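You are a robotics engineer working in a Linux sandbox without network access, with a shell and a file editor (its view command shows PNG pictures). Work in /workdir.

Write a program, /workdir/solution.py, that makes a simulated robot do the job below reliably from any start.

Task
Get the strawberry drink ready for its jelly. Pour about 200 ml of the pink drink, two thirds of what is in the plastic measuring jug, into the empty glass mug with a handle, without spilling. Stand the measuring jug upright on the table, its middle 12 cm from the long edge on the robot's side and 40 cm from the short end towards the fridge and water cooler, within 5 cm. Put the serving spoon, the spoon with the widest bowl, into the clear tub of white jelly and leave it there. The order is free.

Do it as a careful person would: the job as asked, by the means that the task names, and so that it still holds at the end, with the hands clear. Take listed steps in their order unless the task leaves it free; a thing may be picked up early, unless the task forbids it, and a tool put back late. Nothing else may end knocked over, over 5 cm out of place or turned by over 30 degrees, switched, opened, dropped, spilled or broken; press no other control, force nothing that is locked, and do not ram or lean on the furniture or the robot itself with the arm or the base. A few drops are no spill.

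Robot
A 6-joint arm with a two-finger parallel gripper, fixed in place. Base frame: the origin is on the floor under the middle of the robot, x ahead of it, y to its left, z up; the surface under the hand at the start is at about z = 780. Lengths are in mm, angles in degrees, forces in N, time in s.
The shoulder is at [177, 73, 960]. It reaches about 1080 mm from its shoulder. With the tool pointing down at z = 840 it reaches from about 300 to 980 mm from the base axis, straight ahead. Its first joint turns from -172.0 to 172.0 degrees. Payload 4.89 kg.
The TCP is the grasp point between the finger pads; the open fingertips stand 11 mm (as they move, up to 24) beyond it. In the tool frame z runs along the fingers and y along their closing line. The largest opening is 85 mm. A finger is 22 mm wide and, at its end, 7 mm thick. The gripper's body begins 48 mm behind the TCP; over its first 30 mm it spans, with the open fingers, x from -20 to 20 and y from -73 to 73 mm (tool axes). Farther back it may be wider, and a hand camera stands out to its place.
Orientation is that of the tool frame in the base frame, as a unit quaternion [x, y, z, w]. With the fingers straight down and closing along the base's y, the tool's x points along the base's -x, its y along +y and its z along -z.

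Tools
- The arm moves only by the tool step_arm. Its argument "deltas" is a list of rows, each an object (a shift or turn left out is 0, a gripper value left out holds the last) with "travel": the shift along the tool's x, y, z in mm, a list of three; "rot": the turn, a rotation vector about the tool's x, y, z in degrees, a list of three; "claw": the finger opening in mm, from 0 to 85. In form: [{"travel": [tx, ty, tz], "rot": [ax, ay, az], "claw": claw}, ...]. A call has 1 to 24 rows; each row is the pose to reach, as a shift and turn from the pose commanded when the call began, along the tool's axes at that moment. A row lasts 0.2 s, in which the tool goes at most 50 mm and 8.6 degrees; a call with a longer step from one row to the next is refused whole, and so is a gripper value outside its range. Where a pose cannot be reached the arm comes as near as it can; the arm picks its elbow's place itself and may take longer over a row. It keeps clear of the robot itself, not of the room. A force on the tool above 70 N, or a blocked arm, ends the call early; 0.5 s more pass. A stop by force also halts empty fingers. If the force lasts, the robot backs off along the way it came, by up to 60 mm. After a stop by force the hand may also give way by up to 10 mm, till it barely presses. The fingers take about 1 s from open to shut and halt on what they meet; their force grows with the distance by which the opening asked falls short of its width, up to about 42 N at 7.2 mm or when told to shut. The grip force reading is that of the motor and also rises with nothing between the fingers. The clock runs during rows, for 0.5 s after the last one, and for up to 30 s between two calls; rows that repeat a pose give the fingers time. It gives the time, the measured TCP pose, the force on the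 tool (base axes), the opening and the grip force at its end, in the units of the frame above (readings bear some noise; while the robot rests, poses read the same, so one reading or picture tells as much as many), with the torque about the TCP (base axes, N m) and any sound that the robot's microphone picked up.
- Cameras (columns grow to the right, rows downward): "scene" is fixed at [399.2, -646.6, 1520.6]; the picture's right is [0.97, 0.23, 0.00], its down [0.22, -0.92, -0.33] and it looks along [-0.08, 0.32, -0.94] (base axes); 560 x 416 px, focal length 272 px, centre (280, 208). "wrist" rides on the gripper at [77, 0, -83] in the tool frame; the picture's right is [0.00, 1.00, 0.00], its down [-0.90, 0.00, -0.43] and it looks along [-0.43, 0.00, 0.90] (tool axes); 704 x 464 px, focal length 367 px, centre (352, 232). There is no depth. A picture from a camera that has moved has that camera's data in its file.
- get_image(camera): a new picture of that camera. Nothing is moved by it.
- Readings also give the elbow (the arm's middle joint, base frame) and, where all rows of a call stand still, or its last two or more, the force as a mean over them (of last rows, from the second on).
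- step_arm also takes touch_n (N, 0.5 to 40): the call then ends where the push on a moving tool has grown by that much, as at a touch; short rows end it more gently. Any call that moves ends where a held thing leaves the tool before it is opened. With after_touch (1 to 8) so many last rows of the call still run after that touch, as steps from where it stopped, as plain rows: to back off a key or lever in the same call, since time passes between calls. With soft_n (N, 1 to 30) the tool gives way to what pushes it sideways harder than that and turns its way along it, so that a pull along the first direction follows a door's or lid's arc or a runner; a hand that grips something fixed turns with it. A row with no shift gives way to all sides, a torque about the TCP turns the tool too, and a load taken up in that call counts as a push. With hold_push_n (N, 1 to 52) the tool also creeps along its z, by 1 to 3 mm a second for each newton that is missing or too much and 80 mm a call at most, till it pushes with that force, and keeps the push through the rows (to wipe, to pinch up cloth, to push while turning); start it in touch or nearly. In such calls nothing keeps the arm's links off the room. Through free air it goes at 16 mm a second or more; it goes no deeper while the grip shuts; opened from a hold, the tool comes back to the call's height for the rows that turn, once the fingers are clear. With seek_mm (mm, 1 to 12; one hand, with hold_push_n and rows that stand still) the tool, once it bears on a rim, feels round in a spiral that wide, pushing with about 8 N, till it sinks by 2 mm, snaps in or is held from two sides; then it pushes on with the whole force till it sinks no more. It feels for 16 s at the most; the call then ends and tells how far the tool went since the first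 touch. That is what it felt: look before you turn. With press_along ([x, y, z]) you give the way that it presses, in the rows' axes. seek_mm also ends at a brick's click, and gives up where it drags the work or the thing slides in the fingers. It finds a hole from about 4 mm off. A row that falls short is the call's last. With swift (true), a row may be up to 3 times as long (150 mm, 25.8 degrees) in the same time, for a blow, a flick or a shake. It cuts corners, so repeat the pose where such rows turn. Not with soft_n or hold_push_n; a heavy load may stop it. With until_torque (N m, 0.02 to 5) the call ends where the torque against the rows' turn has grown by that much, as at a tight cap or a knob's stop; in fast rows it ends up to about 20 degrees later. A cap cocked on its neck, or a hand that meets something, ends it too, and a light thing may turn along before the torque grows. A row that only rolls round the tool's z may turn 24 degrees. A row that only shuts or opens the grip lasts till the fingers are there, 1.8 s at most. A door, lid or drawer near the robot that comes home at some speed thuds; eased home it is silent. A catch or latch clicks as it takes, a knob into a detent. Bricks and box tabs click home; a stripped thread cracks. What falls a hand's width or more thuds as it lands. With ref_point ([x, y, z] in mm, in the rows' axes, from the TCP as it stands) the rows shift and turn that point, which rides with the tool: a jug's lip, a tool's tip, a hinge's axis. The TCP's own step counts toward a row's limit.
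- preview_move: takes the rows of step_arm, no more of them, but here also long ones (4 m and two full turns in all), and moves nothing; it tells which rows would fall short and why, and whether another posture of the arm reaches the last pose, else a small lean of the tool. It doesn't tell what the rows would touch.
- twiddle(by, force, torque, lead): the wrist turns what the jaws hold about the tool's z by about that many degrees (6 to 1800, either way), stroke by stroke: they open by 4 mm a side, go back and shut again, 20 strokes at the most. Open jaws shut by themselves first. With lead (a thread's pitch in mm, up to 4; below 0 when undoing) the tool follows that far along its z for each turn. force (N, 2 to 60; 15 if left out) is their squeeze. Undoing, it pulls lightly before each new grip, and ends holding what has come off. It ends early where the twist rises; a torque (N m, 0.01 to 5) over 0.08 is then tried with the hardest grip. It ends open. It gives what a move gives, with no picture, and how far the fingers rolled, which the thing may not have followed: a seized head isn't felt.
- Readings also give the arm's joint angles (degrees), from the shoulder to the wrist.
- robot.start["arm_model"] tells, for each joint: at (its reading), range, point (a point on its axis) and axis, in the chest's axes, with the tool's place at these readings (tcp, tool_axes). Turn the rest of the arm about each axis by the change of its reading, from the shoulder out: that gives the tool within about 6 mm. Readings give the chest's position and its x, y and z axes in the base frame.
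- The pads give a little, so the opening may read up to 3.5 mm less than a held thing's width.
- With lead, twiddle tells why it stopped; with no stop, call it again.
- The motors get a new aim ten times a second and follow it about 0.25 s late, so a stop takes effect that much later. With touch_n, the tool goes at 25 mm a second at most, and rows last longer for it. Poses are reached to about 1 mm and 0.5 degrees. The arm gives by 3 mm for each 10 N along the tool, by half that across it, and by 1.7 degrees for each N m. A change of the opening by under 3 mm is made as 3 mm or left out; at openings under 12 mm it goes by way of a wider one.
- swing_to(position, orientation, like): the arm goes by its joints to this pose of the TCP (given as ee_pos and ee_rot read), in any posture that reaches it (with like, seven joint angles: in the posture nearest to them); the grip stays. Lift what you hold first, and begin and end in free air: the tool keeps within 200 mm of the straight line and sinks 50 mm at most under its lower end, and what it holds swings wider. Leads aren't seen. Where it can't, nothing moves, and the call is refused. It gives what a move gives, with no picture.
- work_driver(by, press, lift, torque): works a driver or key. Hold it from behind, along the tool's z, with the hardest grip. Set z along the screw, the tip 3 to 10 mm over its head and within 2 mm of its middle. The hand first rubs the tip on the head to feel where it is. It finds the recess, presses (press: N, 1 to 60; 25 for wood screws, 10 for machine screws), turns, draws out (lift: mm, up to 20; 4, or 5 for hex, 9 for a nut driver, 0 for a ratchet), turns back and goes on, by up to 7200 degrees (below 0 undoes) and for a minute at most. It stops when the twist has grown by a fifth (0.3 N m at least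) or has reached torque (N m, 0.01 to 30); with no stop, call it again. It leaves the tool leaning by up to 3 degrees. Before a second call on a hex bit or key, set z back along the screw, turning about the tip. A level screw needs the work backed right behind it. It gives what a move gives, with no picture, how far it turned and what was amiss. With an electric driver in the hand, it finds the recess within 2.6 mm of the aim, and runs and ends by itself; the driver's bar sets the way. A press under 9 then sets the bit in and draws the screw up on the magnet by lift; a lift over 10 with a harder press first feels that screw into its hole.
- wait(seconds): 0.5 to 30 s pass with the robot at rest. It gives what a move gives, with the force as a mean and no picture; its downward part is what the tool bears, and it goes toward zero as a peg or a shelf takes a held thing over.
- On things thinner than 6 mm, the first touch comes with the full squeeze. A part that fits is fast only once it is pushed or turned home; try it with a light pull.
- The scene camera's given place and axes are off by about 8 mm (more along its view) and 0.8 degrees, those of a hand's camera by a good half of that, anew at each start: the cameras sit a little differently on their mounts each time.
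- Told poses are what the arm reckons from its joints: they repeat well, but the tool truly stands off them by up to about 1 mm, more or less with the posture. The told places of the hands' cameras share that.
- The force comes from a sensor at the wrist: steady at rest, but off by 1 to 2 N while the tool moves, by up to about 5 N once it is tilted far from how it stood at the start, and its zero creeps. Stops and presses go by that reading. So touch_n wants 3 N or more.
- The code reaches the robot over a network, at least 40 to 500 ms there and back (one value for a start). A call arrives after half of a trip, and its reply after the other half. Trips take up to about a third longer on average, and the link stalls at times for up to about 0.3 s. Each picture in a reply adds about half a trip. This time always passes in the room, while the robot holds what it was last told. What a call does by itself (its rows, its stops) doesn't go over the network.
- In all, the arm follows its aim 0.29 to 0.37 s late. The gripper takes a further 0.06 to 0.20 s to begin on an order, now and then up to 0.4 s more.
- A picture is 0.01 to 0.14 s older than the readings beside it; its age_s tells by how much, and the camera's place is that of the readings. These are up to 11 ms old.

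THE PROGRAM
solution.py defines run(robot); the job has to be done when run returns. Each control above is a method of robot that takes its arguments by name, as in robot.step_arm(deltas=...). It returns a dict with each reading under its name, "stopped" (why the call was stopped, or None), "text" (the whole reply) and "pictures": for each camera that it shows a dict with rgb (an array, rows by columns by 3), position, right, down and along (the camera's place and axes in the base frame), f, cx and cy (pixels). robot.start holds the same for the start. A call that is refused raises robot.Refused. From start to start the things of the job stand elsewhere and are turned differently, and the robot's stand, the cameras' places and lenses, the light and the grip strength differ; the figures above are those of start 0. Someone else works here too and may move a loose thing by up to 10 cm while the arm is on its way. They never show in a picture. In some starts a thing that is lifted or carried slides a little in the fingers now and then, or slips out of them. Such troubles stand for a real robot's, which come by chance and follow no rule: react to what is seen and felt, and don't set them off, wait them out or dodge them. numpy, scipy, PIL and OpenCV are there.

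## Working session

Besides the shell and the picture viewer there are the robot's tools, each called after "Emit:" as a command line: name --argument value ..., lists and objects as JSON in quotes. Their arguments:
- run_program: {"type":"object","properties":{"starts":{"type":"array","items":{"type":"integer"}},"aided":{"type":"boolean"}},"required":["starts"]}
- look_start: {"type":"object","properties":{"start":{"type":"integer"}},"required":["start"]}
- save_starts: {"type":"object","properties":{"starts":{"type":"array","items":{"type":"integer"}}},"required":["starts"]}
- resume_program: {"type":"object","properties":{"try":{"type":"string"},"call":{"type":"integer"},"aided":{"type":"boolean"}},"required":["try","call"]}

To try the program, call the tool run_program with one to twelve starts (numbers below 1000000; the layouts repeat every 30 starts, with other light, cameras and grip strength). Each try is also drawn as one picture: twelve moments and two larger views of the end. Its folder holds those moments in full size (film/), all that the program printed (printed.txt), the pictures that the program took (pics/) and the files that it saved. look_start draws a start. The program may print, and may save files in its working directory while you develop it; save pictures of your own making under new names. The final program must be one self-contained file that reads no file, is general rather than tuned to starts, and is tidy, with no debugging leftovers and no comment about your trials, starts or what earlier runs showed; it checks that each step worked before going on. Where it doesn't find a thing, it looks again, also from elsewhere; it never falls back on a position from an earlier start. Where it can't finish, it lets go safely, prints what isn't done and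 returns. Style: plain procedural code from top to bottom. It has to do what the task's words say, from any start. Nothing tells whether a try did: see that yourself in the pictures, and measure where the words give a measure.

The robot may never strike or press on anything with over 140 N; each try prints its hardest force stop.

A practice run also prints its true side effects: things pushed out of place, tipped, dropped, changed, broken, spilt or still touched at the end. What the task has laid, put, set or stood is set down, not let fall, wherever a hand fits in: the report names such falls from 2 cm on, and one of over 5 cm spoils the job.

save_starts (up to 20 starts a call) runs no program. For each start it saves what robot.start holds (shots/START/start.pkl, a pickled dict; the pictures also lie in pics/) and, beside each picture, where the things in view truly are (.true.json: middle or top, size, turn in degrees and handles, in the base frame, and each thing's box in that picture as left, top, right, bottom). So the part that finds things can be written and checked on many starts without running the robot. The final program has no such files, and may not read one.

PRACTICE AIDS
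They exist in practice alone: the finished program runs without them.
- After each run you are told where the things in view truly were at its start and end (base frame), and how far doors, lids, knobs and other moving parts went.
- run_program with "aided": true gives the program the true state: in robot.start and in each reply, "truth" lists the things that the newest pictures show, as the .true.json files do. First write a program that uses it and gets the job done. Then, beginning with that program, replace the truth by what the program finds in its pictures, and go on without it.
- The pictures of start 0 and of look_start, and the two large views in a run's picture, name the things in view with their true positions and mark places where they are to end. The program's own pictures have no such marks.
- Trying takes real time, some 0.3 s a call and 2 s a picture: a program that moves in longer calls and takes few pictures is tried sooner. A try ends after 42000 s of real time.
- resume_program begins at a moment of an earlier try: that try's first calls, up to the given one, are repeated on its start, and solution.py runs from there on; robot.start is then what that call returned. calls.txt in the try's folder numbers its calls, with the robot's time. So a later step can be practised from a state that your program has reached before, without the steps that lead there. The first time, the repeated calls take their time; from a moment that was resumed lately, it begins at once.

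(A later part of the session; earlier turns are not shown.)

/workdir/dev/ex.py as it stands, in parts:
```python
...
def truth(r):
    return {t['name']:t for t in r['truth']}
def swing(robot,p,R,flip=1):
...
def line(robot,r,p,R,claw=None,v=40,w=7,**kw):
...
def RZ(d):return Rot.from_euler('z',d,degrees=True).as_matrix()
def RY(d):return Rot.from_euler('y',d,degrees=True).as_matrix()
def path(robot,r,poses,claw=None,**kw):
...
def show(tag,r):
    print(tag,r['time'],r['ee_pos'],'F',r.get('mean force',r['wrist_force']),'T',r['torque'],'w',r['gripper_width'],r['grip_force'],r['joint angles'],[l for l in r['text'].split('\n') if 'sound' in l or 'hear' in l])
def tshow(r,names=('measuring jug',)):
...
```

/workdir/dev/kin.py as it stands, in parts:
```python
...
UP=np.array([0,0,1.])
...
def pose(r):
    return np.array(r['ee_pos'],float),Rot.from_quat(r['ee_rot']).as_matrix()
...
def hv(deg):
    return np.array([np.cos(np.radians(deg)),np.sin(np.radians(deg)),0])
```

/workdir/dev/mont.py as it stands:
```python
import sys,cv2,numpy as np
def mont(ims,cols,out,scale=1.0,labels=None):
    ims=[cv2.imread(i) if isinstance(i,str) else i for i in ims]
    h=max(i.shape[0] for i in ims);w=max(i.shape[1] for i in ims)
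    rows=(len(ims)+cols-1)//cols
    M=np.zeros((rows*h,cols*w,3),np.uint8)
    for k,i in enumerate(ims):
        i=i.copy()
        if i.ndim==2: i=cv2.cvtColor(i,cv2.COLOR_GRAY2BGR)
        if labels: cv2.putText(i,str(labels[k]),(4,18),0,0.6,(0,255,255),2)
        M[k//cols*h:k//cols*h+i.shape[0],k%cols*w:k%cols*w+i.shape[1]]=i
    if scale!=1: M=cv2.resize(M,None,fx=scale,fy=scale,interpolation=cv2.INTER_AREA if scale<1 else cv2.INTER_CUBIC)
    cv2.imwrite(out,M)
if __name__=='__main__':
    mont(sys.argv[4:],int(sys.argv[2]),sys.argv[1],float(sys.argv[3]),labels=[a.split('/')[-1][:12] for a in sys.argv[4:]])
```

Emit:
run_program --starts '[1,2,3,4,5,6]' --aided true

```text
start 1: the program ran to its end; ended at 120 s after 78 calls; force stops 0; side effects: none; picture: runs/008_start1/film.png
truly, at the start (base frame, mm): measuring jug middle [684.0, -205.0, 852.0], turned 123.0 degrees; glass mug middle [510.0, -283.0, 846.0], turned -34.0 degrees; table front strip top [442.0, -442.0, 780.0], turned -135.0 degrees; serving spoon middle [301.0, -564.0, 791.0], turned 112.0 degrees; clear plastic tub middle [624.0, -552.0, 812.0], turned -74.0 degrees
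truly, at the end (base frame, mm): measuring jug middle [687.0, -210.0, 852.0], turned 132.0 degrees; glass mug middle [510.0, -283.0, 846.0], turned -34.0 degrees; table front strip top [442.0, -442.0, 780.0], turned -135.0 degrees; serving spoon middle [301.0, -564.0, 791.0], turned 112.0 degrees; clear plastic tub middle [624.0, -552.0, 812.0], turned -74.0 degrees; milk powder sachet middle [997.0, -191.0, 786.0], turned -127.0 degrees; coconut jelly middle [623.0, -552.0, 790.0]; milk powder sachet tear strip middle [1043.0, -225.0, 784.0], turned -127.0 degrees
strad z122 up t 8.6 w 48.8 30.1 (0, array([  0.1, -61.9,  49.7])) None
strad z122 high t 10.9 w 48.8 30.1  None
strad z122 tilt45 t 14.4 w 48.8 30.3 (41, array([ -0.1, -61.2,  49.7])) None
strad z122 untilt t 17.5 w 48.8 30.7  None
strad z122 back t 19.7 w 48.8 30.1 (1, array([  0. , -62.1,  49.8])) None
strad z110 up t 32.9 w 48.4 30.2 (3, array([ -0.2, -60.2,  63.8])) None
strad z110 high t 35.0 w 48.0 30.3  None
strad z110 tilt45 t 38.9 w 48.0 30.1 (46, array([  0.7, -58. ,  68. ])) None
strad z110 untilt t 42.0 w 48.0 30.0  None
strad z110 back t 44.0 w 46.9 26.4 (2, array([  1. , -59.3,  70.5])) None
moved [684.0, -205.0, 852.0] [686.0, -209.0, 852.0]
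strad z122 up t 58.4 w 48.8 30.8 (0, array([  0.2, -62.2,  50.1])) None
strad z122 high t 60.8 w 48.8 30.6  None
strad z122 tilt45 t 64.6 w 48.8 30.7 (39, array([ -0.2, -61.7,  50.7])) None
strad z122 untilt t 67.5 w 48.8 30.7  None
strad z122 back t 69.5 w 48.8 30.1 (0, array([ -1. , -62.4,  50.1])) None
strad z110 up t 81.4 w 49.3 29.9 (1, array([  0.4, -61.9,  38.8])) None
strad z110 high t 83.7 w 49.3 30.1  None
strad z110 tilt45 t 86.7 w 49.3 30.2 (40, array([ -0.2, -60.3,  39.3])) None
strad z110 untilt t 89.6 w 49.3 29.4  None
strad z110 back t 91.8 w 49.3 30.0 (1, array([ -0.6, -61.4,  38.6])) None
strad z122 up t 103.9 w 48.8 30.0 (2, array([ -0.7, -61.7,  50.4])) None
strad z122 high t 106.3 w 48.8 29.4  None
strad z122 tilt45 t 109.2 w 48.4 28.7 (42, array([ -0.3, -59.9,  56.9])) None
strad z122 untilt t 112.2 w 48.4 29.0  None
strad z122 back t 114.4 w 48.4 28.6 (3, array([  0.1, -60.5,  56.3])) None

start 2: the program ran to its end; ended at 155 s after 78 calls; force stops 0; side effects: none; picture: runs/008_start2/film.png
truly, at the start (base frame, mm): measuring jug middle [719.0, -114.0, 852.0], turned 51.0 degrees; glass mug middle [410.0, -359.0, 846.0], turned 44.0 degrees; table front strip top [442.0, -442.0, 780.0], turned -135.0 degrees; serving spoon middle [440.0, -608.0, 791.0], turned 55.0 degrees; clear plastic tub middle [715.0, -612.0, 812.0], turned 38.0 degrees
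truly, at the end (base frame, mm): measuring jug middle [721.0, -111.0, 852.0], turned 53.0 degrees; glass mug middle [410.0, -359.0, 846.0], turned 44.0 degrees; table front strip top [442.0, -442.0, 780.0], turned -135.0 degrees; serving spoon middle [440.0, -608.0, 791.0], turned 55.0 degrees; clear plastic tub middle [715.0, -612.0, 812.0], turned 38.0 degrees; milk powder sachet middle [997.0, -191.0, 786.0], turned -127.0 degrees; orange drink sachet middle [1068.0, -92.0, 784.0], turned -141.0 degrees; milk powder sachet tear strip middle [1043.0, -225.0, 784.0], turned -127.0 degrees; orange drink sachet tear strip middle [1094.0, -124.0, 784.0], turned -141.0 degrees; melon drink sachet middle [1130.0, -171.0, 784.0], turned -124.0 degrees; sugar bowl lid middle [1107.0, -307.0, 856.0], turned -115.0 degrees
strad z122 up t 11.7 w 48.8 19.6 (2, array([ -0.1, -60.6,  52.7])) None
strad z122 high t 15.0 w 48.8 20.0  None
strad z122 tilt45 t 18.5 w 48.8 20.0 (47, array([  0. , -61.1,  54.9])) None
strad z122 untilt t 22.8 w 48.8 20.1  None
strad z122 back t 25.2 w 48.8 20.1 (1, array([  0.7, -60.7,  53.6])) None
strad z110 up t 41.6 w 49.6 20.7 (1, array([ -0.4, -61.6,  37.5])) None
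strad z110 high t 44.8 w 48.8 18.7  None
strad z110 tilt45 t 48.4 w 48.8 19.2 (47, array([  0.7, -60.8,  43.7])) None
strad z110 untilt t 52.6 w 48.8 19.1  None
strad z110 back t 55.0 w 48.8 19.5 (2, array([  1. , -60.8,  43.2])) None
strad z122 up t 71.5 w 48.8 19.6 (2, array([  0.2, -60.8,  53.1])) None
strad z122 high t 74.7 w 48.8 19.5  None
strad z122 tilt45 t 78.2 w 48.8 19.8 (47, array([  0.4, -60.3,  55. ])) None
strad z122 untilt t 82.9 w 48.8 19.9  None
strad z122 back t 85.2 w 48.8 19.7 (5, array([  1.2, -59.4,  56.7])) None
moved [719.0, -112.0, 852.0] [722.0, -112.0, 852.0]
strad z110 up t 103.5 w 49.6 20.8 (1, array([ -0.3, -61.3,  38.5])) None
strad z110 high t 106.8 w 49.6 20.3  None
strad z110 tilt45 t 110.4 w 49.6 20.4 (45, array([  0.3, -61.1,  38.7])) None
strad z110 untilt t 114.7 w 49.6 21.0  None
strad z110 back t 117.0 w 48.8 18.9 (2, array([  0.9, -60.7,  44. ])) None
strad z122 up t 133.7 w 48.8 20.4 (2, array([  0.4, -61. ,  52.5])) None
strad z122 high t 136.9 w 48.8 20.0  None
strad z122 tilt45 t 140.7 w 48.5 20.0 (49, array([  1.1, -59.3,  59. ])) None
strad z122 untilt t 145.1 w 48.5 19.8  None
strad z122 back t 147.7 w 48.5 20.8 (4, array([  1. , -59. ,  58.2])) None

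start 3: the program ran to its end; ended at 101 s after 68 calls; force stops 0; side effects: none; picture: runs/008_start3/film.png
truly, at the start (base frame, mm): measuring jug middle [663.0, -115.0, 852.0], turned -70.0 degrees; glass mug middle [399.0, -482.0, 846.0], turned -173.0 degrees; table front strip top [371.0, -442.0, 780.0], turned -135.0 degrees; serving spoon middle [151.0, -632.0, 791.0], turned -136.0 degrees; clear plastic tub middle [626.0, -604.0, 812.0], turned 149.0 degrees
truly, at the end (base frame, mm): measuring jug middle [667.0, -119.0, 852.0], turned -77.0 degrees; glass mug middle [399.0, -482.0, 846.0], turned -173.0 degrees; table front strip top [371.0, -442.0, 780.0], turned -135.0 degrees; serving spoon middle [151.0, -632.0, 791.0], turned -136.0 degrees; clear plastic tub middle [626.0, -604.0, 812.0], turned 149.0 degrees; milk powder sachet middle [926.0, -191.0, 786.0], turned -127.0 degrees; milk powder sachet tear strip middle [972.0, -225.0, 784.0], turned -127.0 degrees; orange drink sachet middle [997.0, -92.0, 784.0], turned -141.0 degrees; orange drink sachet tear strip middle [1023.0, -124.0, 784.0], turned -141.0 degrees; sugar bowl lid middle [1036.0, -307.0, 856.0], turned -115.0 degrees; sugar bowl middle [1036.0, -307.0, 812.0], turned -115.0 degrees; melon drink sachet middle [1059.0, -171.0, 784.0], turned -124.0 degrees
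strad z122 up t 7.5 w 48.8 20.9 (1, array([ 0. , 61.1, 51.4])) None
strad z122 high t 9.7 w 48.8 21.3  None
strad z122 tilt45 t 12.9 w 48.8 20.8 (46, array([ 0.5, 61.2, 51.6])) None
strad z122 untilt t 16.2 w 48.8 21.1  None
strad z122 back t 18.1 w 48.8 21.3 (1, array([-0.3, 61.3, 51.3])) None
strad z110 up t 30.3 w 49.6 21.4 (0, array([-0.4, 61.9, 37. ])) None
strad z110 high t 32.6 w 49.6 21.7  None
strad z110 tilt45 t 35.7 w 49.6 21.9 (45, array([ 0.1, 61.6, 37.2])) None
strad z110 untilt t 38.9 w 49.6 21.5  None
strad z110 back t 40.9 w 48.8 19.8 (2, array([ 0.5, 60.5, 43.2])) None
strad z122 up t 52.7 w 48.8 21.2 (2, array([ 0.5, 61.8, 51.1])) None
strad z122 high t 55.0 w 48.8 21.6  None
strad z122 tilt45 t 58.1 w 48.8 20.8 (45, array([ 0. , 61.2, 51.2])) None
strad z122 untilt t 61.6 w 48.8 21.7  None
strad z122 back t 63.5 w 48.8 21.6 (4, array([ 0.5, 58.9, 56.3])) None
strad z110 up t 75.7 w 48.8 19.6 (3, array([ 1.9, 60.3, 46.7])) None
strad z110 high t 78.0 w 48.5 19.6  None
strad z110 tilt45 t 81.1 w 48.8 19.5 (47, array([ 1.1, 60.1, 46.7])) None
strad z110 untilt t 84.6 w 48.8 19.4  None
strad z110 back t 86.7 w 48.8 19.3 (3, array([ 2.1, 59.9, 46.8])) None
STOP stopped in row 5: the held thing left the tool; the commanded pose is now the measured one
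strad z122 up t 99.6 w 38.1 21.2 (1, array([ 1. , 60.6, 80.6])) stopped in row 5: the held thing left the tool; the commanded pose is now the measured one
STOP stopped in row 3: the held thing left the tool; the commanded pose is now the measured one
strad z122 high t 100.8 w 0.0 16.9  stopped in row 3: the held thing left the tool; the commanded pose is now the measured one

start 4: the program ran to its end; ended at 116 s after 78 calls; force stops 0; side effects: none; picture: runs/008_start4/film.png
truly, at the start (base frame, mm): measuring jug middle [698.0, -282.0, 852.0], turned 44.0 degrees; glass mug middle [480.0, -394.0, 846.0], turned 57.0 degrees; table front strip top [442.0, -442.0, 780.0], turned -135.0 degrees; serving spoon middle [248.0, -578.0, 791.0], turned -124.0 degrees; clear plastic tub middle [778.0, -545.0, 812.0], turned 30.0 degrees
truly, at the end (base frame, mm): measuring jug middle [700.0, -277.0, 852.0], turned 43.0 degrees; glass mug middle [480.0, -394.0, 846.0], turned 57.0 degrees; table front strip top [442.0, -442.0, 780.0], turned -135.0 degrees; serving spoon middle [248.0, -578.0, 791.0], turned -124.0 degrees; clear plastic tub middle [778.0, -545.0, 812.0], turned 30.0 degrees; milk powder sachet middle [997.0, -191.0, 786.0], turned -127.0 degrees; milk powder sachet tear strip middle [1043.0, -225.0, 784.0], turned -127.0 degrees; coconut jelly middle [778.0, -546.0, 790.0]; sugar bowl lid middle [1107.0, -307.0, 856.0], turned -115.0 degrees; orange drink sachet middle [1068.0, -92.0, 784.0], turned -141.0 degrees; sugar bowl middle [1107.0, -307.0, 812.0], turned -115.0 degrees; orange drink sachet tear strip middle [1094.0, -124.0, 784.0], turned -141.0 degrees; melon drink sachet middle [1130.0, -171.0,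 784.0], turned -124.0 degrees
strad z122 up t 7.3 w 48.7 21.6 (1, array([ -0.2, -60.5,  52.5])) None
strad z122 high t 9.6 w 48.7 20.9  None
strad z122 tilt45 t 12.9 w 48.7 20.9 (46, array([ -0.4, -60.7,  52.7])) None
strad z122 untilt t 16.2 w 48.7 21.0  None
strad z122 back t 18.4 w 48.7 21.3 (1, array([  0.7, -60.4,  52.7])) None
strad z110 up t 30.6 w 49.7 22.0 (1, array([  0.3, -60.3,  38.4])) None
strad z110 high t 32.9 w 49.7 21.5  None
strad z110 tilt45 t 36.0 w 49.7 21.5 (45, array([  0.2, -61.1,  38.6])) None
strad z110 untilt t 39.4 w 49.7 21.5  None
strad z110 back t 41.3 w 49.7 21.1 (1, array([  0.3, -61. ,  38. ])) None
strad z122 up t 53.0 w 48.7 21.0 (2, array([  0. , -61.3,  51.5])) None
strad z122 high t 55.2 w 48.7 20.7  None
strad z122 tilt45 t 58.4 w 48.7 20.7 (46, array([ -0.4, -60.9,  52.8])) None
strad z122 untilt t 61.7 w 48.7 20.7  None
strad z122 back t 63.6 w 48.7 20.8 (1, array([  0. , -60.9,  52.4])) None
moved [699.0, -281.0, 852.0] [700.0, -278.0, 852.0]
strad z110 up t 77.2 w 49.7 21.5 (0, array([ -0.3, -60.9,  37.5])) None
strad z110 high t 79.5 w 49.7 21.5  None
strad z110 tilt45 t 82.6 w 49.7 21.9 (45, array([ -0.3, -60.9,  38.8])) None
strad z110 untilt t 86.0 w 49.7 21.7  None
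strad z110 back t 87.9 w 49.7 21.6 (0, array([ -0.2, -61.6,  38.2])) None
strad z122 up t 99.6 w 48.7 21.4 (2, array([  0.3, -61. ,  52.6])) None
strad z122 high t 101.8 w 48.7 21.5  None
strad z122 tilt45 t 105.3 w 48.7 20.9 (47, array([  0. , -60.7,  52.2])) None
strad z122 untilt t 108.6 w 48.7 20.9  None
strad z122 back t 110.5 w 48.7 20.8 (1, array([  0.2, -60.8,  52.4])) None

start 5: the program ran to its end; ended at 119 s after 76 calls; force stops 0; side effects: none; picture: runs/008_start5/film.png
truly, at the start (base frame, mm): measuring jug middle [670.0, -297.0, 852.0], turned -90.0 degrees; glass mug middle [435.0, -395.0, 846.0], turned 146.0 degrees; table front strip top [371.0, -442.0, 780.0], turned -135.0 degrees; serving spoon middle [45.0, -778.0, 791.0], turned 5.0 degrees; clear plastic tub middle [631.0, -637.0, 812.0], turned -59.0 degrees
truly, at the end (base frame, mm): measuring jug middle [670.0, -300.0, 852.0], turned -93.0 degrees; glass mug middle [435.0, -395.0, 846.0], turned 146.0 degrees; table front strip top [371.0, -442.0, 780.0], turned -135.0 degrees; serving spoon middle [45.0, -778.0, 791.0], turned 5.0 degrees; clear plastic tub middle [631.0, -637.0, 812.0], turned -59.0 degrees; coconut jelly middle [630.0, -637.0, 790.0]; milk powder sachet middle [926.0, -191.0, 786.0], turned -127.0 degrees; milk powder sachet tear strip middle [972.0, -225.0, 784.0], turned -127.0 degrees; sugar bowl lid middle [1036.0, -307.0, 856.0], turned -115.0 degrees; sugar bowl middle [1036.0, -307.0, 812.0], turned -115.0 degrees
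truly, parts that move: golden syrup bottle flip lid turns from 0 (shut) to 150 (open) degrees: -0 at the start, -0 to -0 on the way, -0 at the end
strad z122 up t 7.7 w 48.4 25.4 (5, array([ 0.6, 59. , 61.2])) None
strad z122 high t 9.9 w 48.4 25.5  None
strad z122 tilt45 t 13.3 w 48.4 25.7 (49, array([ 0.2, 60.1, 61.2])) None
strad z122 untilt t 17.0 w 48.4 25.6  None
strad z122 back t 18.9 w 48.4 25.3 (4, array([-0.5, 59.5, 61.3])) None
strad z110 up t 31.8 w 49.6 26.3 (0, array([ 0.2, 61.1, 38.5])) None
strad z110 high t 34.2 w 49.6 27.1  None
strad z110 tilt45 t 37.4 w 49.6 26.1 (45, array([-0.5, 61.8, 38.8])) None
strad z110 untilt t 40.9 w 49.6 27.2  None
strad z110 back t 42.9 w 49.6 26.8 (0, array([-0.3, 61. , 38.5])) None
strad z122 up t 55.3 w 48.7 26.3 (0, array([-0.2, 61.9, 50.2])) None
strad z122 high t 57.8 w 48.7 26.3  None
strad z122 tilt45 t 61.0 w 48.7 25.6 (45, array([-0.1, 62.6, 50.6])) None
strad z122 untilt t 64.6 w 48.7 26.1  None
strad z122 back t 66.6 w 48.7 26.3 (0, array([-0.3, 61.7, 50.5])) None
strad z110 up t 79.0 w 49.6 26.6 (0, array([-0.1, 61. , 38.3])) None
strad z110 high t 81.4 w 49.6 26.3  None
strad z110 tilt45 t 84.6 w 49.6 26.4 (45, array([-0.6, 60.9, 38.4])) None
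strad z110 untilt t 88.1 w 49.6 26.7  None
strad z110 back t 90.1 w 49.6 26.6 (0, array([-0.1, 62. , 38.2])) None
strad z122 up t 102.1 w 48.7 26.1 (1, array([-0.4, 61.7, 50.1])) None
strad z122 high t 104.5 w 48.7 26.2  None
strad z122 tilt45 t 108.0 w 48.4 24.8 (48, array([ 0.8, 60.7, 57.5])) None
strad z122 untilt t 111.5 w 48.4 24.6  None
strad z122 back t 113.5 w 48.4 24.6 (3, array([ 0.1, 60. , 57.6])) None

start 6: the program ran to its end; ended at 132 s after 76 calls; force stops 0; side effects: none; picture: runs/008_start6/film.png
truly, at the start (base frame, mm): measuring jug middle [674.0, -240.0, 852.0], turned -170.0 degrees; glass mug middle [500.0, -423.0, 846.0], turned -122.0 degrees; table front strip top [407.0, -477.0, 780.0], turned -135.0 degrees; serving spoon middle [64.0, -774.0, 791.0], turned -155.0 degrees; clear plastic tub middle [599.0, -646.0, 812.0], turned -35.0 degrees
truly, at the end (base frame, mm): measuring jug middle [671.0, -242.0, 852.0], turned -170.0 degrees; glass mug middle [500.0, -423.0, 846.0], turned -122.0 degrees; table front strip top [407.0, -477.0, 780.0], turned -135.0 degrees; serving spoon middle [64.0, -774.0, 791.0], turned -155.0 degrees; clear plastic tub middle [599.0, -646.0, 812.0], turned -35.0 degrees; milk powder sachet middle [962.0, -226.0, 786.0], turned -127.0 degrees; coconut jelly middle [598.0, -647.0, 790.0]; milk powder sachet tear strip middle [1008.0, -261.0, 784.0], turned -127.0 degrees
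strad z122 up t 10.5 w 48.8 22.0 (2, array([ 0.2, 61.4, 51.7])) None
strad z122 high t 13.2 w 48.8 21.7  None
strad z122 tilt45 t 16.9 w 48.8 22.3 (44, array([ 0.3, 60.5, 52.2])) None
strad z122 untilt t 20.4 w 48.8 22.2  None
strad z122 back t 22.4 w 48.8 22.2 (2, array([ 0.2, 60.6, 53.6])) None
strad z110 up t 36.8 w 49.5 22.9 (1, array([-0.4, 61. , 37.9])) None
strad z110 high t 39.3 w 49.5 22.4  None
strad z110 tilt45 t 42.8 w 49.5 22.7 (43, array([-0.6, 61. , 38.4])) None
strad z110 untilt t 46.3 w 49.5 22.9  None
strad z110 back t 48.4 w 49.5 23.2 (0, array([-0.6, 61.3, 38.4])) None
strad z122 up t 61.8 w 48.8 22.0 (2, array([-0.2, 60.8, 53. ])) None
strad z122 high t 64.5 w 48.5 22.3  None
strad z122 tilt45 t 68.0 w 48.5 22.2 (44, array([ 0.4, 60.2, 53.2])) None
strad z122 untilt t 71.5 w 48.5 22.0  None
strad z122 back t 73.8 w 48.5 21.7 (2, array([-0.3, 60.8, 53.2])) None
strad z110 up t 87.9 w 49.5 22.6 (0, array([-0.1, 61. , 37.8])) None
strad z110 high t 90.6 w 49.5 23.1  None
strad z110 tilt45 t 94.1 w 49.5 23.0 (43, array([ 0.4, 60.6, 37.4])) None
strad z110 untilt t 97.9 w 49.5 23.1  None
strad z110 back t 100.0 w 49.5 22.5 (0, array([ 0.3, 61.6, 37.7])) None
strad z122 up t 113.5 w 48.8 22.4 (2, array([-0.5, 61.6, 52.7])) None
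strad z122 high t 116.2 w 48.8 21.9  None
strad z122 tilt45 t 119.5 w 48.5 21.8 (44, array([ 0.2, 60.6, 53.4])) None
strad z122 untilt t 123.0 w 48.5 21.9  None
strad z122 back t 125.1 w 48.5 21.7 (2, array([ 0.8, 60.4, 53.8])) None
```

```bash
cd /workdir && cat > solution.py <<'E'
import sys,os,pickle
sys.path.insert(0,'/workdir/dev')
from ex import *
def run(robot):
    T=truth(robot.start)
    D=np.diag([1,-1,-1.])
    G=[(f'hook l{l} x{x} z{z}',np.array([x,0,z]),RY(l)@D,50) for l,x,z in [(0,76,108),(0,77,100),(12,72,102),(12,72,110),(20,73,106),(20,73,98)]]
    T.update(truth(robot.get_image(camera='scene')))
    for name,Gp,GR,op in G:
      for k in range(2):
        jy=T['measuring jug']['yaw'];j=np.array(T['measuring jug']['centre'])-16.5*hv(jy);j[2]=780
        p,R=j+RZ(jy)@Gp,RZ(jy)@GR
        r=swing(robot,p-R[:,2]*90,R)
        T0=T['measuring jug']['centre'];T.update(truth(robot.get_image(camera='wrist')))
        if np.linalg.norm(np.array(T0)-T['measuring jug']['centre'])<2:break
        print('moved',T0,T['measuring jug']['centre'])
      if 1:
        r=line(robot,r,p,R,claw=op,v=20);print('at',r['wrist_force'])
        r=robot.step_arm(deltas=[{'claw':0}]);print('shut',r['stopped'],r['wrist_force'],r['torque'])
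        def rep(tag,r,pic=True):
            s=''
            if pic:
                T=truth(robot.get_image(camera='wrist'));t=T['measuring jug'];P,Q=pose(r);s=t['tilt'],np.round(Q.T@(t['centre']-P),1)
            print(name,tag,'t',r['time'],'w',r['gripper_width'],r['grip_force'],s,r['stopped'])
            return r['gripper_width']<3 or (pic and tag=='up' and s[0]>11)
        rep('shut',r)
        r=line(robot,r,p+UP*30,R,v=6)
        if not rep('up',r):
            r=line(robot,r,p+UP*150,R,v=20)
            R2=RZ(jy)@RY(-45)@RZ(-jy)@R
            r=line(robot,r,p+UP*180+hv(-45)*100,R2,w=4)
            if rep('tilt45',r):return
            r=line(robot,r,p+UP*150,R,w=4)
            r=line(robot,r,p+UP*30,R,v=20)
            if rep('back',r):return
        r=line(robot,r,p,R,v=6)
        r=robot.step_arm(deltas=[{'claw':op}]);print('open',r['stopped'])
        r=line(robot,r,p-R[:,2]*90,R,v=20)
E
```

```text
(no output)
```

Emit:
run_program --starts '[4,1]' --aided true

```text
start 4: the program ran to its end; ended at 142 s after 103 calls; force stops 0; side effects: none; picture: runs/009_start4/film.png
truly, at the start (base frame, mm): measuring jug middle [698.0, -282.0, 852.0], turned 44.0 degrees; glass mug middle [480.0, -394.0, 846.0], turned 57.0 degrees; table front strip top [442.0, -442.0, 780.0], turned -135.0 degrees; serving spoon middle [248.0, -578.0, 791.0], turned -124.0 degrees; clear plastic tub middle [778.0, -545.0, 812.0], turned 30.0 degrees
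truly, at the end (base frame, mm): measuring jug middle [688.0, -291.0, 852.0], turned 42.0 degrees; glass mug middle [480.0, -394.0, 846.0], turned 57.0 degrees; table front strip top [442.0, -442.0, 780.0], turned -135.0 degrees; serving spoon middle [248.0, -578.0, 791.0], turned -124.0 degrees; clear plastic tub middle [778.0, -545.0, 812.0], turned 30.0 degrees; milk powder sachet middle [997.0, -191.0, 786.0], turned -127.0 degrees; coconut jelly middle [778.0, -546.0, 790.0]; sugar bowl lid middle [1107.0, -307.0, 856.0], turned -115.0 degrees; sugar bowl middle [1107.0, -307.0, 812.0], turned -115.0 degrees; melon drink sachet middle [1130.0, -171.0, 784.0], turned -124.0 degrees
]
hook l0 x76 z108 shut t 7.0 w 19.2 14.1 (0, array([-60.4,  -1. ,  35. ])) None
hook l0 x76 z108 up t 9.2 w 18.7 14.1 (10, array([-48.7,   0.4,  47.5])) None
hook l0 x76 z108 tilt45 t 14.7 w 18.7 14.2 (51, array([-55.3,  -0.1,  44.8])) None
hook l0 x76 z108 back t 20.1 w 18.7 13.8 (14, array([-46.1,   0.2,  51.5])) None
open None
at [0.1, -0.1, -0.4]
shut None [0.2, 0.1, 1.0] [0.04, 0.01, 0.03]
hook l0 x77 z100 shut t 31.0 w 20.9 13.0 (0, array([-61.9,   0. ,  27.8])) None
hook l0 x77 z100 up t 32.9 w 18.7 13.6 (10, array([-48.6,  -0.4,  46.4])) None
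hook l0 x77 z100 tilt45 t 38.3 w 18.7 13.9 (51, array([-54.8,   1. ,  44.4])) None
hook l0 x77 z100 back t 43.6 w 18.7 13.8 (12, array([-48.8,   0.1,  48.4])) None
open None
at [-0.1, -0.3, -0.4]
shut None [0.4, 0.3, 0.2] [0.04, 0.08, -0.02]
hook l12 x72 z102 shut t 53.9 w 20.9 12.8 (0, array([-48.6,   0.8,  41.3])) None
hook l12 x72 z102 up t 55.8 w 20.9 13.0 (0, array([-48.4,   0.2,  41.4])) None
hook l12 x72 z102 tilt45 t 61.2 w 20.9 13.2 (45, array([-49.1,   0.2,  41.6])) None
hook l12 x72 z102 back t 66.7 w 20.9 13.4 (0, array([-48.5,   0.5,  41.9])) None
open None
moved [698.0, -282.0, 852.0] [696.0, -284.0, 852.0]
at [0.0, 0.4, -0.1]
shut None [0.4, 1.6, -0.3] [0.15, -0.25, 0.02]
hook l12 x72 z110 shut t 77.3 w 19.2 17.7 (0, array([-47.5,   0.4,  47. ])) None
hook l12 x72 z110 up t 79.4 w 19.2 17.5 (1, array([-46.6,   0.2,  47.7])) None
hook l12 x72 z110 tilt45 t 84.9 w 19.2 14.4 (43, array([-48.7,  -0.2,  46.5])) None
hook l12 x72 z110 back t 90.1 w 19.2 13.4 (2, array([-48.6,   0.4,  46.6])) None
open None
moved [696.0, -284.0, 852.0] [693.0, -287.0, 852.0]
at [0.1, 0.4, -0.9]
shut None [0.9, 1.7, 1.8] [-0.1, 0.03, 0.04]
hook l20 x73 z106 shut t 101.4 w 19.7 13.6 (0, array([-43.6,  -0.5,  51.7])) None
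hook l20 x73 z106 up t 103.5 w 19.7 13.7 (1, array([-43.8,  -0.3,  51.9])) None
hook l20 x73 z106 tilt45 t 108.9 w 19.7 13.5 (44, array([-44. ,  -0.7,  52.8])) None
hook l20 x73 z106 back t 114.1 w 19.7 13.6 (0, array([-43.5,  -0.8,  52.2])) None
open None
moved [693.0, -287.0, 852.0] [691.0, -289.0, 852.0]
at [0.6, 0.2, -0.1]
shut None [1.0, 1.3, -0.8] [0.15, -0.19, -0.02]
hook l20 x73 z98 shut t 124.8 w 22.8 15.0 (0, array([-46.5,  -0.6,  42. ])) None
hook l20 x73 z98 up t 126.9 w 22.8 15.4 (2, array([-46.3,  -0.1,  42.4])) None
hook l20 x73 z98 tilt45 t 132.1 w 22.8 12.6 (43, array([-46.5,   0.2,  42. ])) None
hook l20 x73 z98 back t 137.5 w 22.8 11.8 (2, array([-47. ,  -0.4,  42. ])) None
open None

start 1: the program ran to its end; ended at 152 s after 103 calls; force stops 0; side effects: none; picture: runs/009_start1/film.png
truly, at the start (base frame, mm): measuring jug middle [684.0, -205.0, 852.0], turned 123.0 degrees; glass mug middle [510.0, -283.0, 846.0], turned -34.0 degrees; table front strip top [442.0, -442.0, 780.0], turned -135.0 degrees; serving spoon middle [301.0, -564.0, 791.0], turned 112.0 degrees; clear plastic tub middle [624.0, -552.0, 812.0], turned -74.0 degrees
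truly, at the end (base frame, mm): measuring jug middle [695.0, -218.0, 852.0], turned 123.0 degrees; glass mug middle [510.0, -283.0, 846.0], turned -34.0 degrees; table front strip top [442.0, -442.0, 780.0], turned -135.0 degrees; serving spoon middle [301.0, -564.0, 791.0], turned 112.0 degrees; clear plastic tub middle [624.0, -552.0, 812.0], turned -74.0 degrees; milk powder sachet middle [997.0, -191.0, 786.0], turned -127.0 degrees; milk powder sachet tear strip middle [1043.0, -225.0, 784.0], turned -127.0 degrees; coconut jelly middle [623.0, -552.0, 790.0]
0.05, -0.2, 0.07]
hook l0 x76 z108 shut t 7.2 w 18.7 22.2 (0, array([-59.6,   0.1,  36. ])) None
hook l0 x76 z108 up t 9.2 w 19.1 22.9 (9, array([-49.6,   0.5,  45.8])) None
hook l0 x76 z108 tilt45 t 14.7 w 18.7 22.8 (49, array([-51.9,  -0.3,  45. ])) None
hook l0 x76 z108 back t 20.0 w 18.7 23.2 (9, array([-50.8,  -0.3,  46.1])) None
open None
at [0.5, 0.1, 0.5]
shut None [0.0, 1.5, 6.9] [0.08, -0.11, 0.02]
hook l0 x77 z100 shut t 32.0 w 20.5 21.5 (0, array([-60.8,  -0.2,  29.1])) None
hook l0 x77 z100 up t 33.9 w 19.1 22.3 (9, array([-49.8,   0.8,  43.9])) None
hook l0 x77 z100 tilt45 t 40.7 w 19.1 22.5 (52, array([-49. ,   0.3,  44.7])) None
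hook l0 x77 z100 back t 45.8 w 19.1 22.7 (9, array([-49.2,  -0.1,  45. ])) None
open None
at [0.5, 0.0, 1.0]
shut None [0.4, 0.3, 0.6] [0.35, 0.33, -0.02]
hook l12 x72 z102 shut t 58.0 w 20.9 21.6 (0, array([-49.6,  -0.7,  39.8])) None
hook l12 x72 z102 up t 60.1 w 20.9 21.8 (1, array([-49.4,   0.6,  39.7])) None
hook l12 x72 z102 tilt45 t 65.4 w 20.9 22.0 (44, array([-49.5,  -0.2,  40. ])) None
hook l12 x72 z102 back t 71.0 w 20.9 21.9 (1, array([-49.1,  -0.2,  40.2])) None
open None
moved [684.0, -204.0, 852.0] [686.0, -206.0, 852.0]
at [0.8, 0.4, 0.2]
shut None [0.1, 0.2, 0.5] [0.27, 0.22, 0.0]
hook l12 x72 z110 shut t 82.9 w 18.7 22.5 (0, array([-48.7,   0.8,  47.1])) None
hook l12 x72 z110 up t 85.0 w 22.0 29.5 (3, array([-43.3,  -0.4,  60. ])) None
hook l12 x72 z110 tilt45 t 91.3 w 21.1 30.6 (52, array([-39.6,  -0. ,  70. ])) None
hook l12 x72 z110 back t 96.8 w 21.1 30.5 (7, array([-40.8,   0.3,  68.8])) None
open None
moved [686.0, -206.0, 852.0] [690.0, -211.0, 852.0]
at [0.4, 0.3, 1.1]
shut None [0.1, 0.7, 2.1] [0.33, 0.3, -0.03]
hook l20 x73 z106 shut t 109.1 w 19.6 22.5 (0, array([-45.3,   0.3,  50.9])) None
hook l20 x73 z106 up t 111.2 w 19.6 22.7 (1, array([-44.2,   0.1,  51.3])) None
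hook l20 x73 z106 tilt45 t 116.9 w 19.6 22.1 (44, array([-43.7,   0.8,  51.7])) None
hook l20 x73 z106 back t 122.4 w 19.6 22.5 (1, array([-44.3,   0.3,  51.3])) None
open None
moved [690.0, -211.0, 852.0] [692.0, -214.0, 852.0]
at [1.1, -0.1, 0.8]
shut None [0.7, 0.6, 1.0] [0.3, 0.33, -0.05]
hook l20 x73 z98 shut t 133.3 w 22.4 20.8 (1, array([-47.5,   0.7,  42.8])) None
hook l20 x73 z98 up t 135.5 w 22.4 21.1 (2, array([-46.9,   0.6,  42.4])) None
hook l20 x73 z98 tilt45 t 140.8 w 22.4 21.1 (43, array([-46.7,   0.4,  42.3])) None
hook l20 x73 z98 back t 146.3 w 22.4 21.5 (1, array([-47. ,   0.1,  43. ])) None
open None
```

```bash
cd /workdir && ls runs/009_start1/pics/*wrist.png | wc -l; f=(runs/009_start1/pics/*wrist.png); python3 dev/mont.py view/a.png 4 0.7 ${f[@]:11:16}
```

```text
34
```

View /workdir/view/a.png

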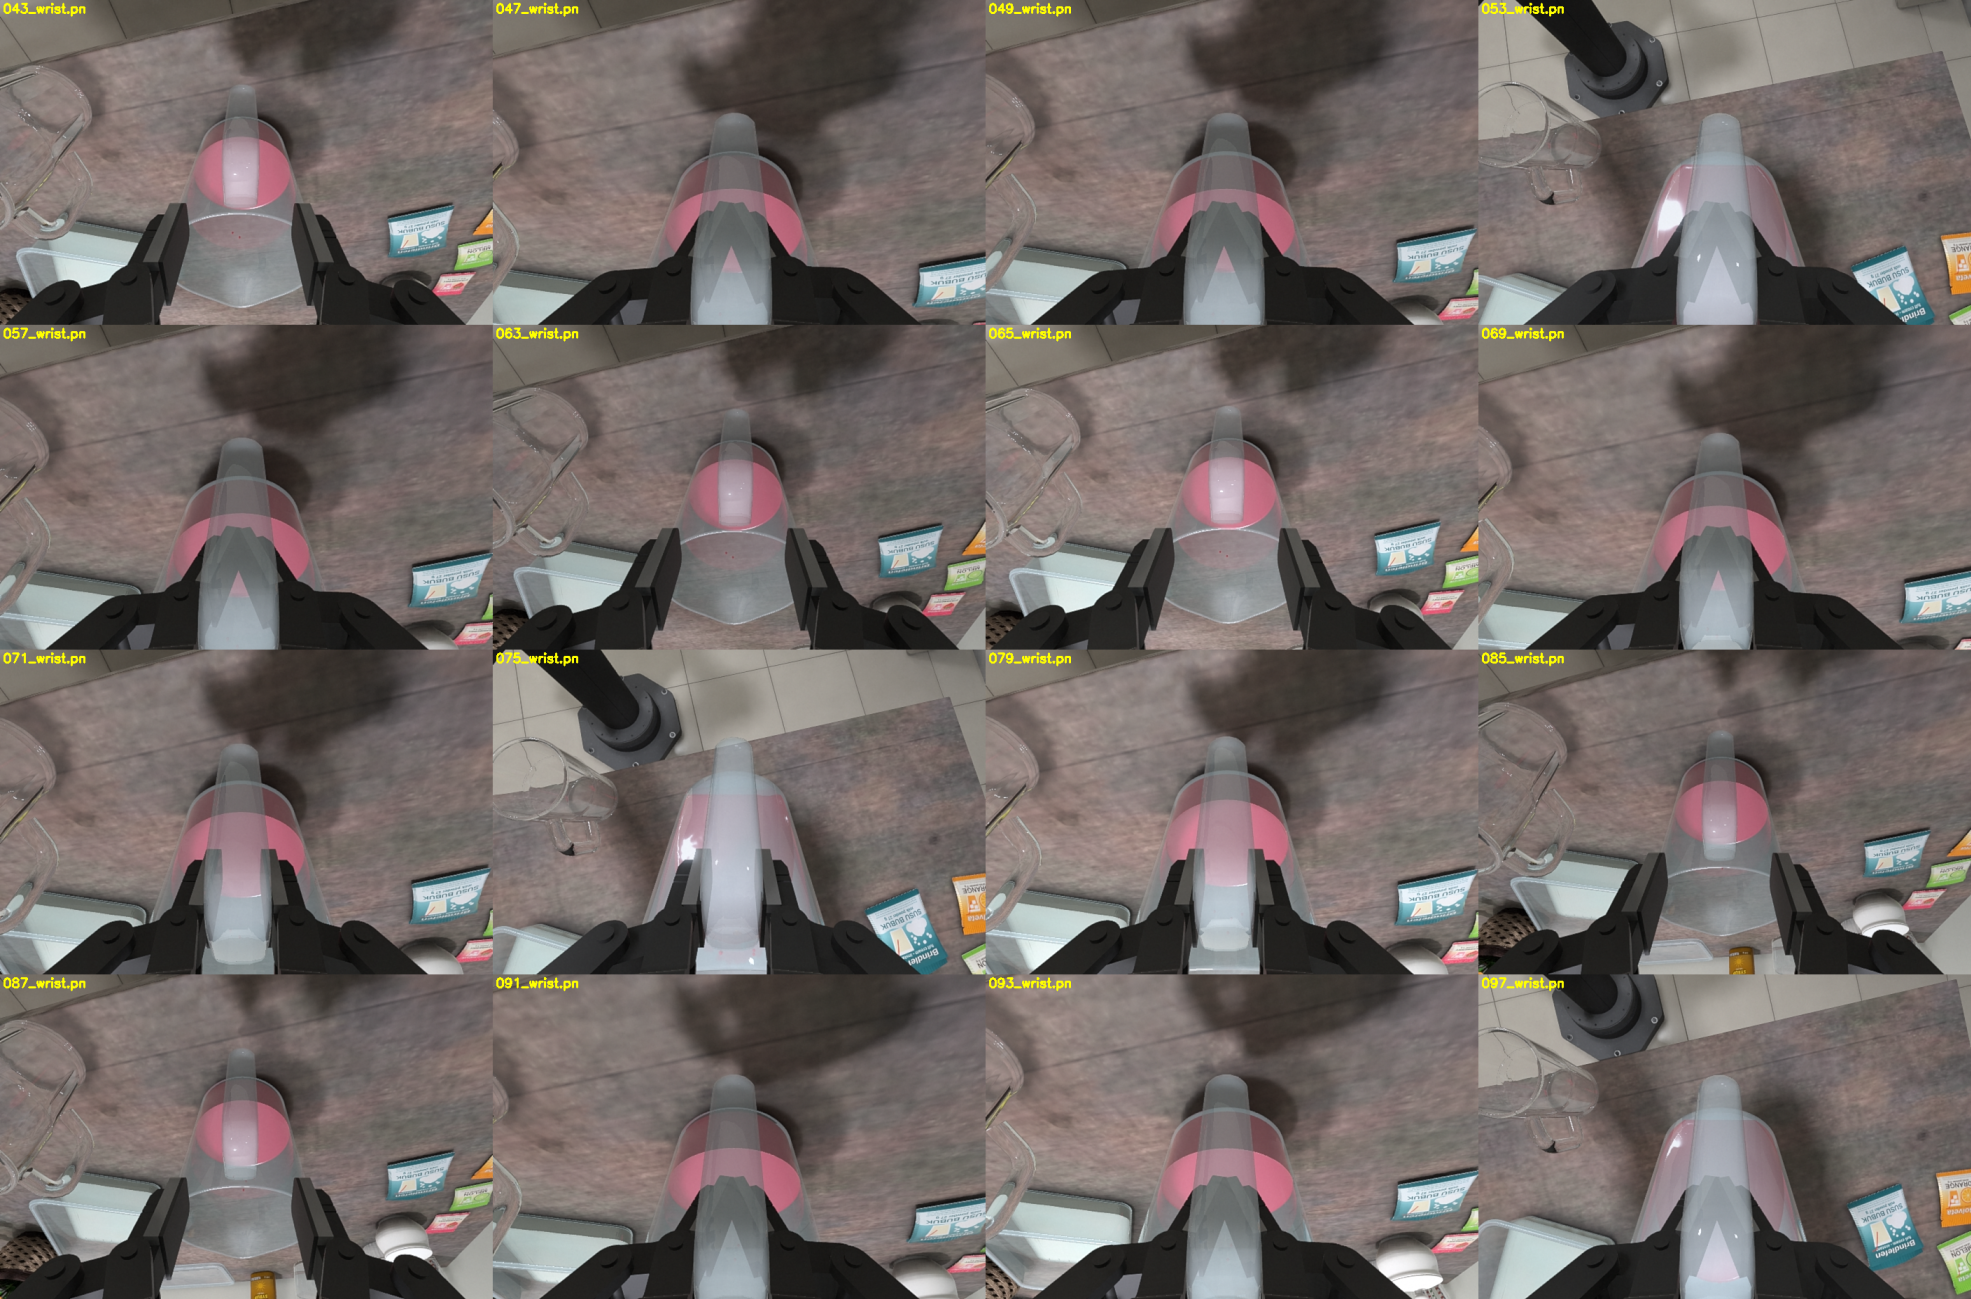

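```bash
cd /workdir && python3 - <<'E'
s=open('solution.py').read()
s=s.replace("[(0,76,108),(0,77,100),(12,72,102),(12,72,110),(20,73,106),(20,73,98)]","[(15,72.5,102)]*8")
s=s.replace("print('at',r['wrist_force'])","").replace("print('open',r['stopped'])","").replace("print('shut',r['stopped'],r['wrist_force'],r['torque'])","").replace("        rep('shut',r)\n","").replace("print(name,tag,'t'","print(tag,'t'")
open('solution.py','w').write(s)
E
```

```text
(no output)
```

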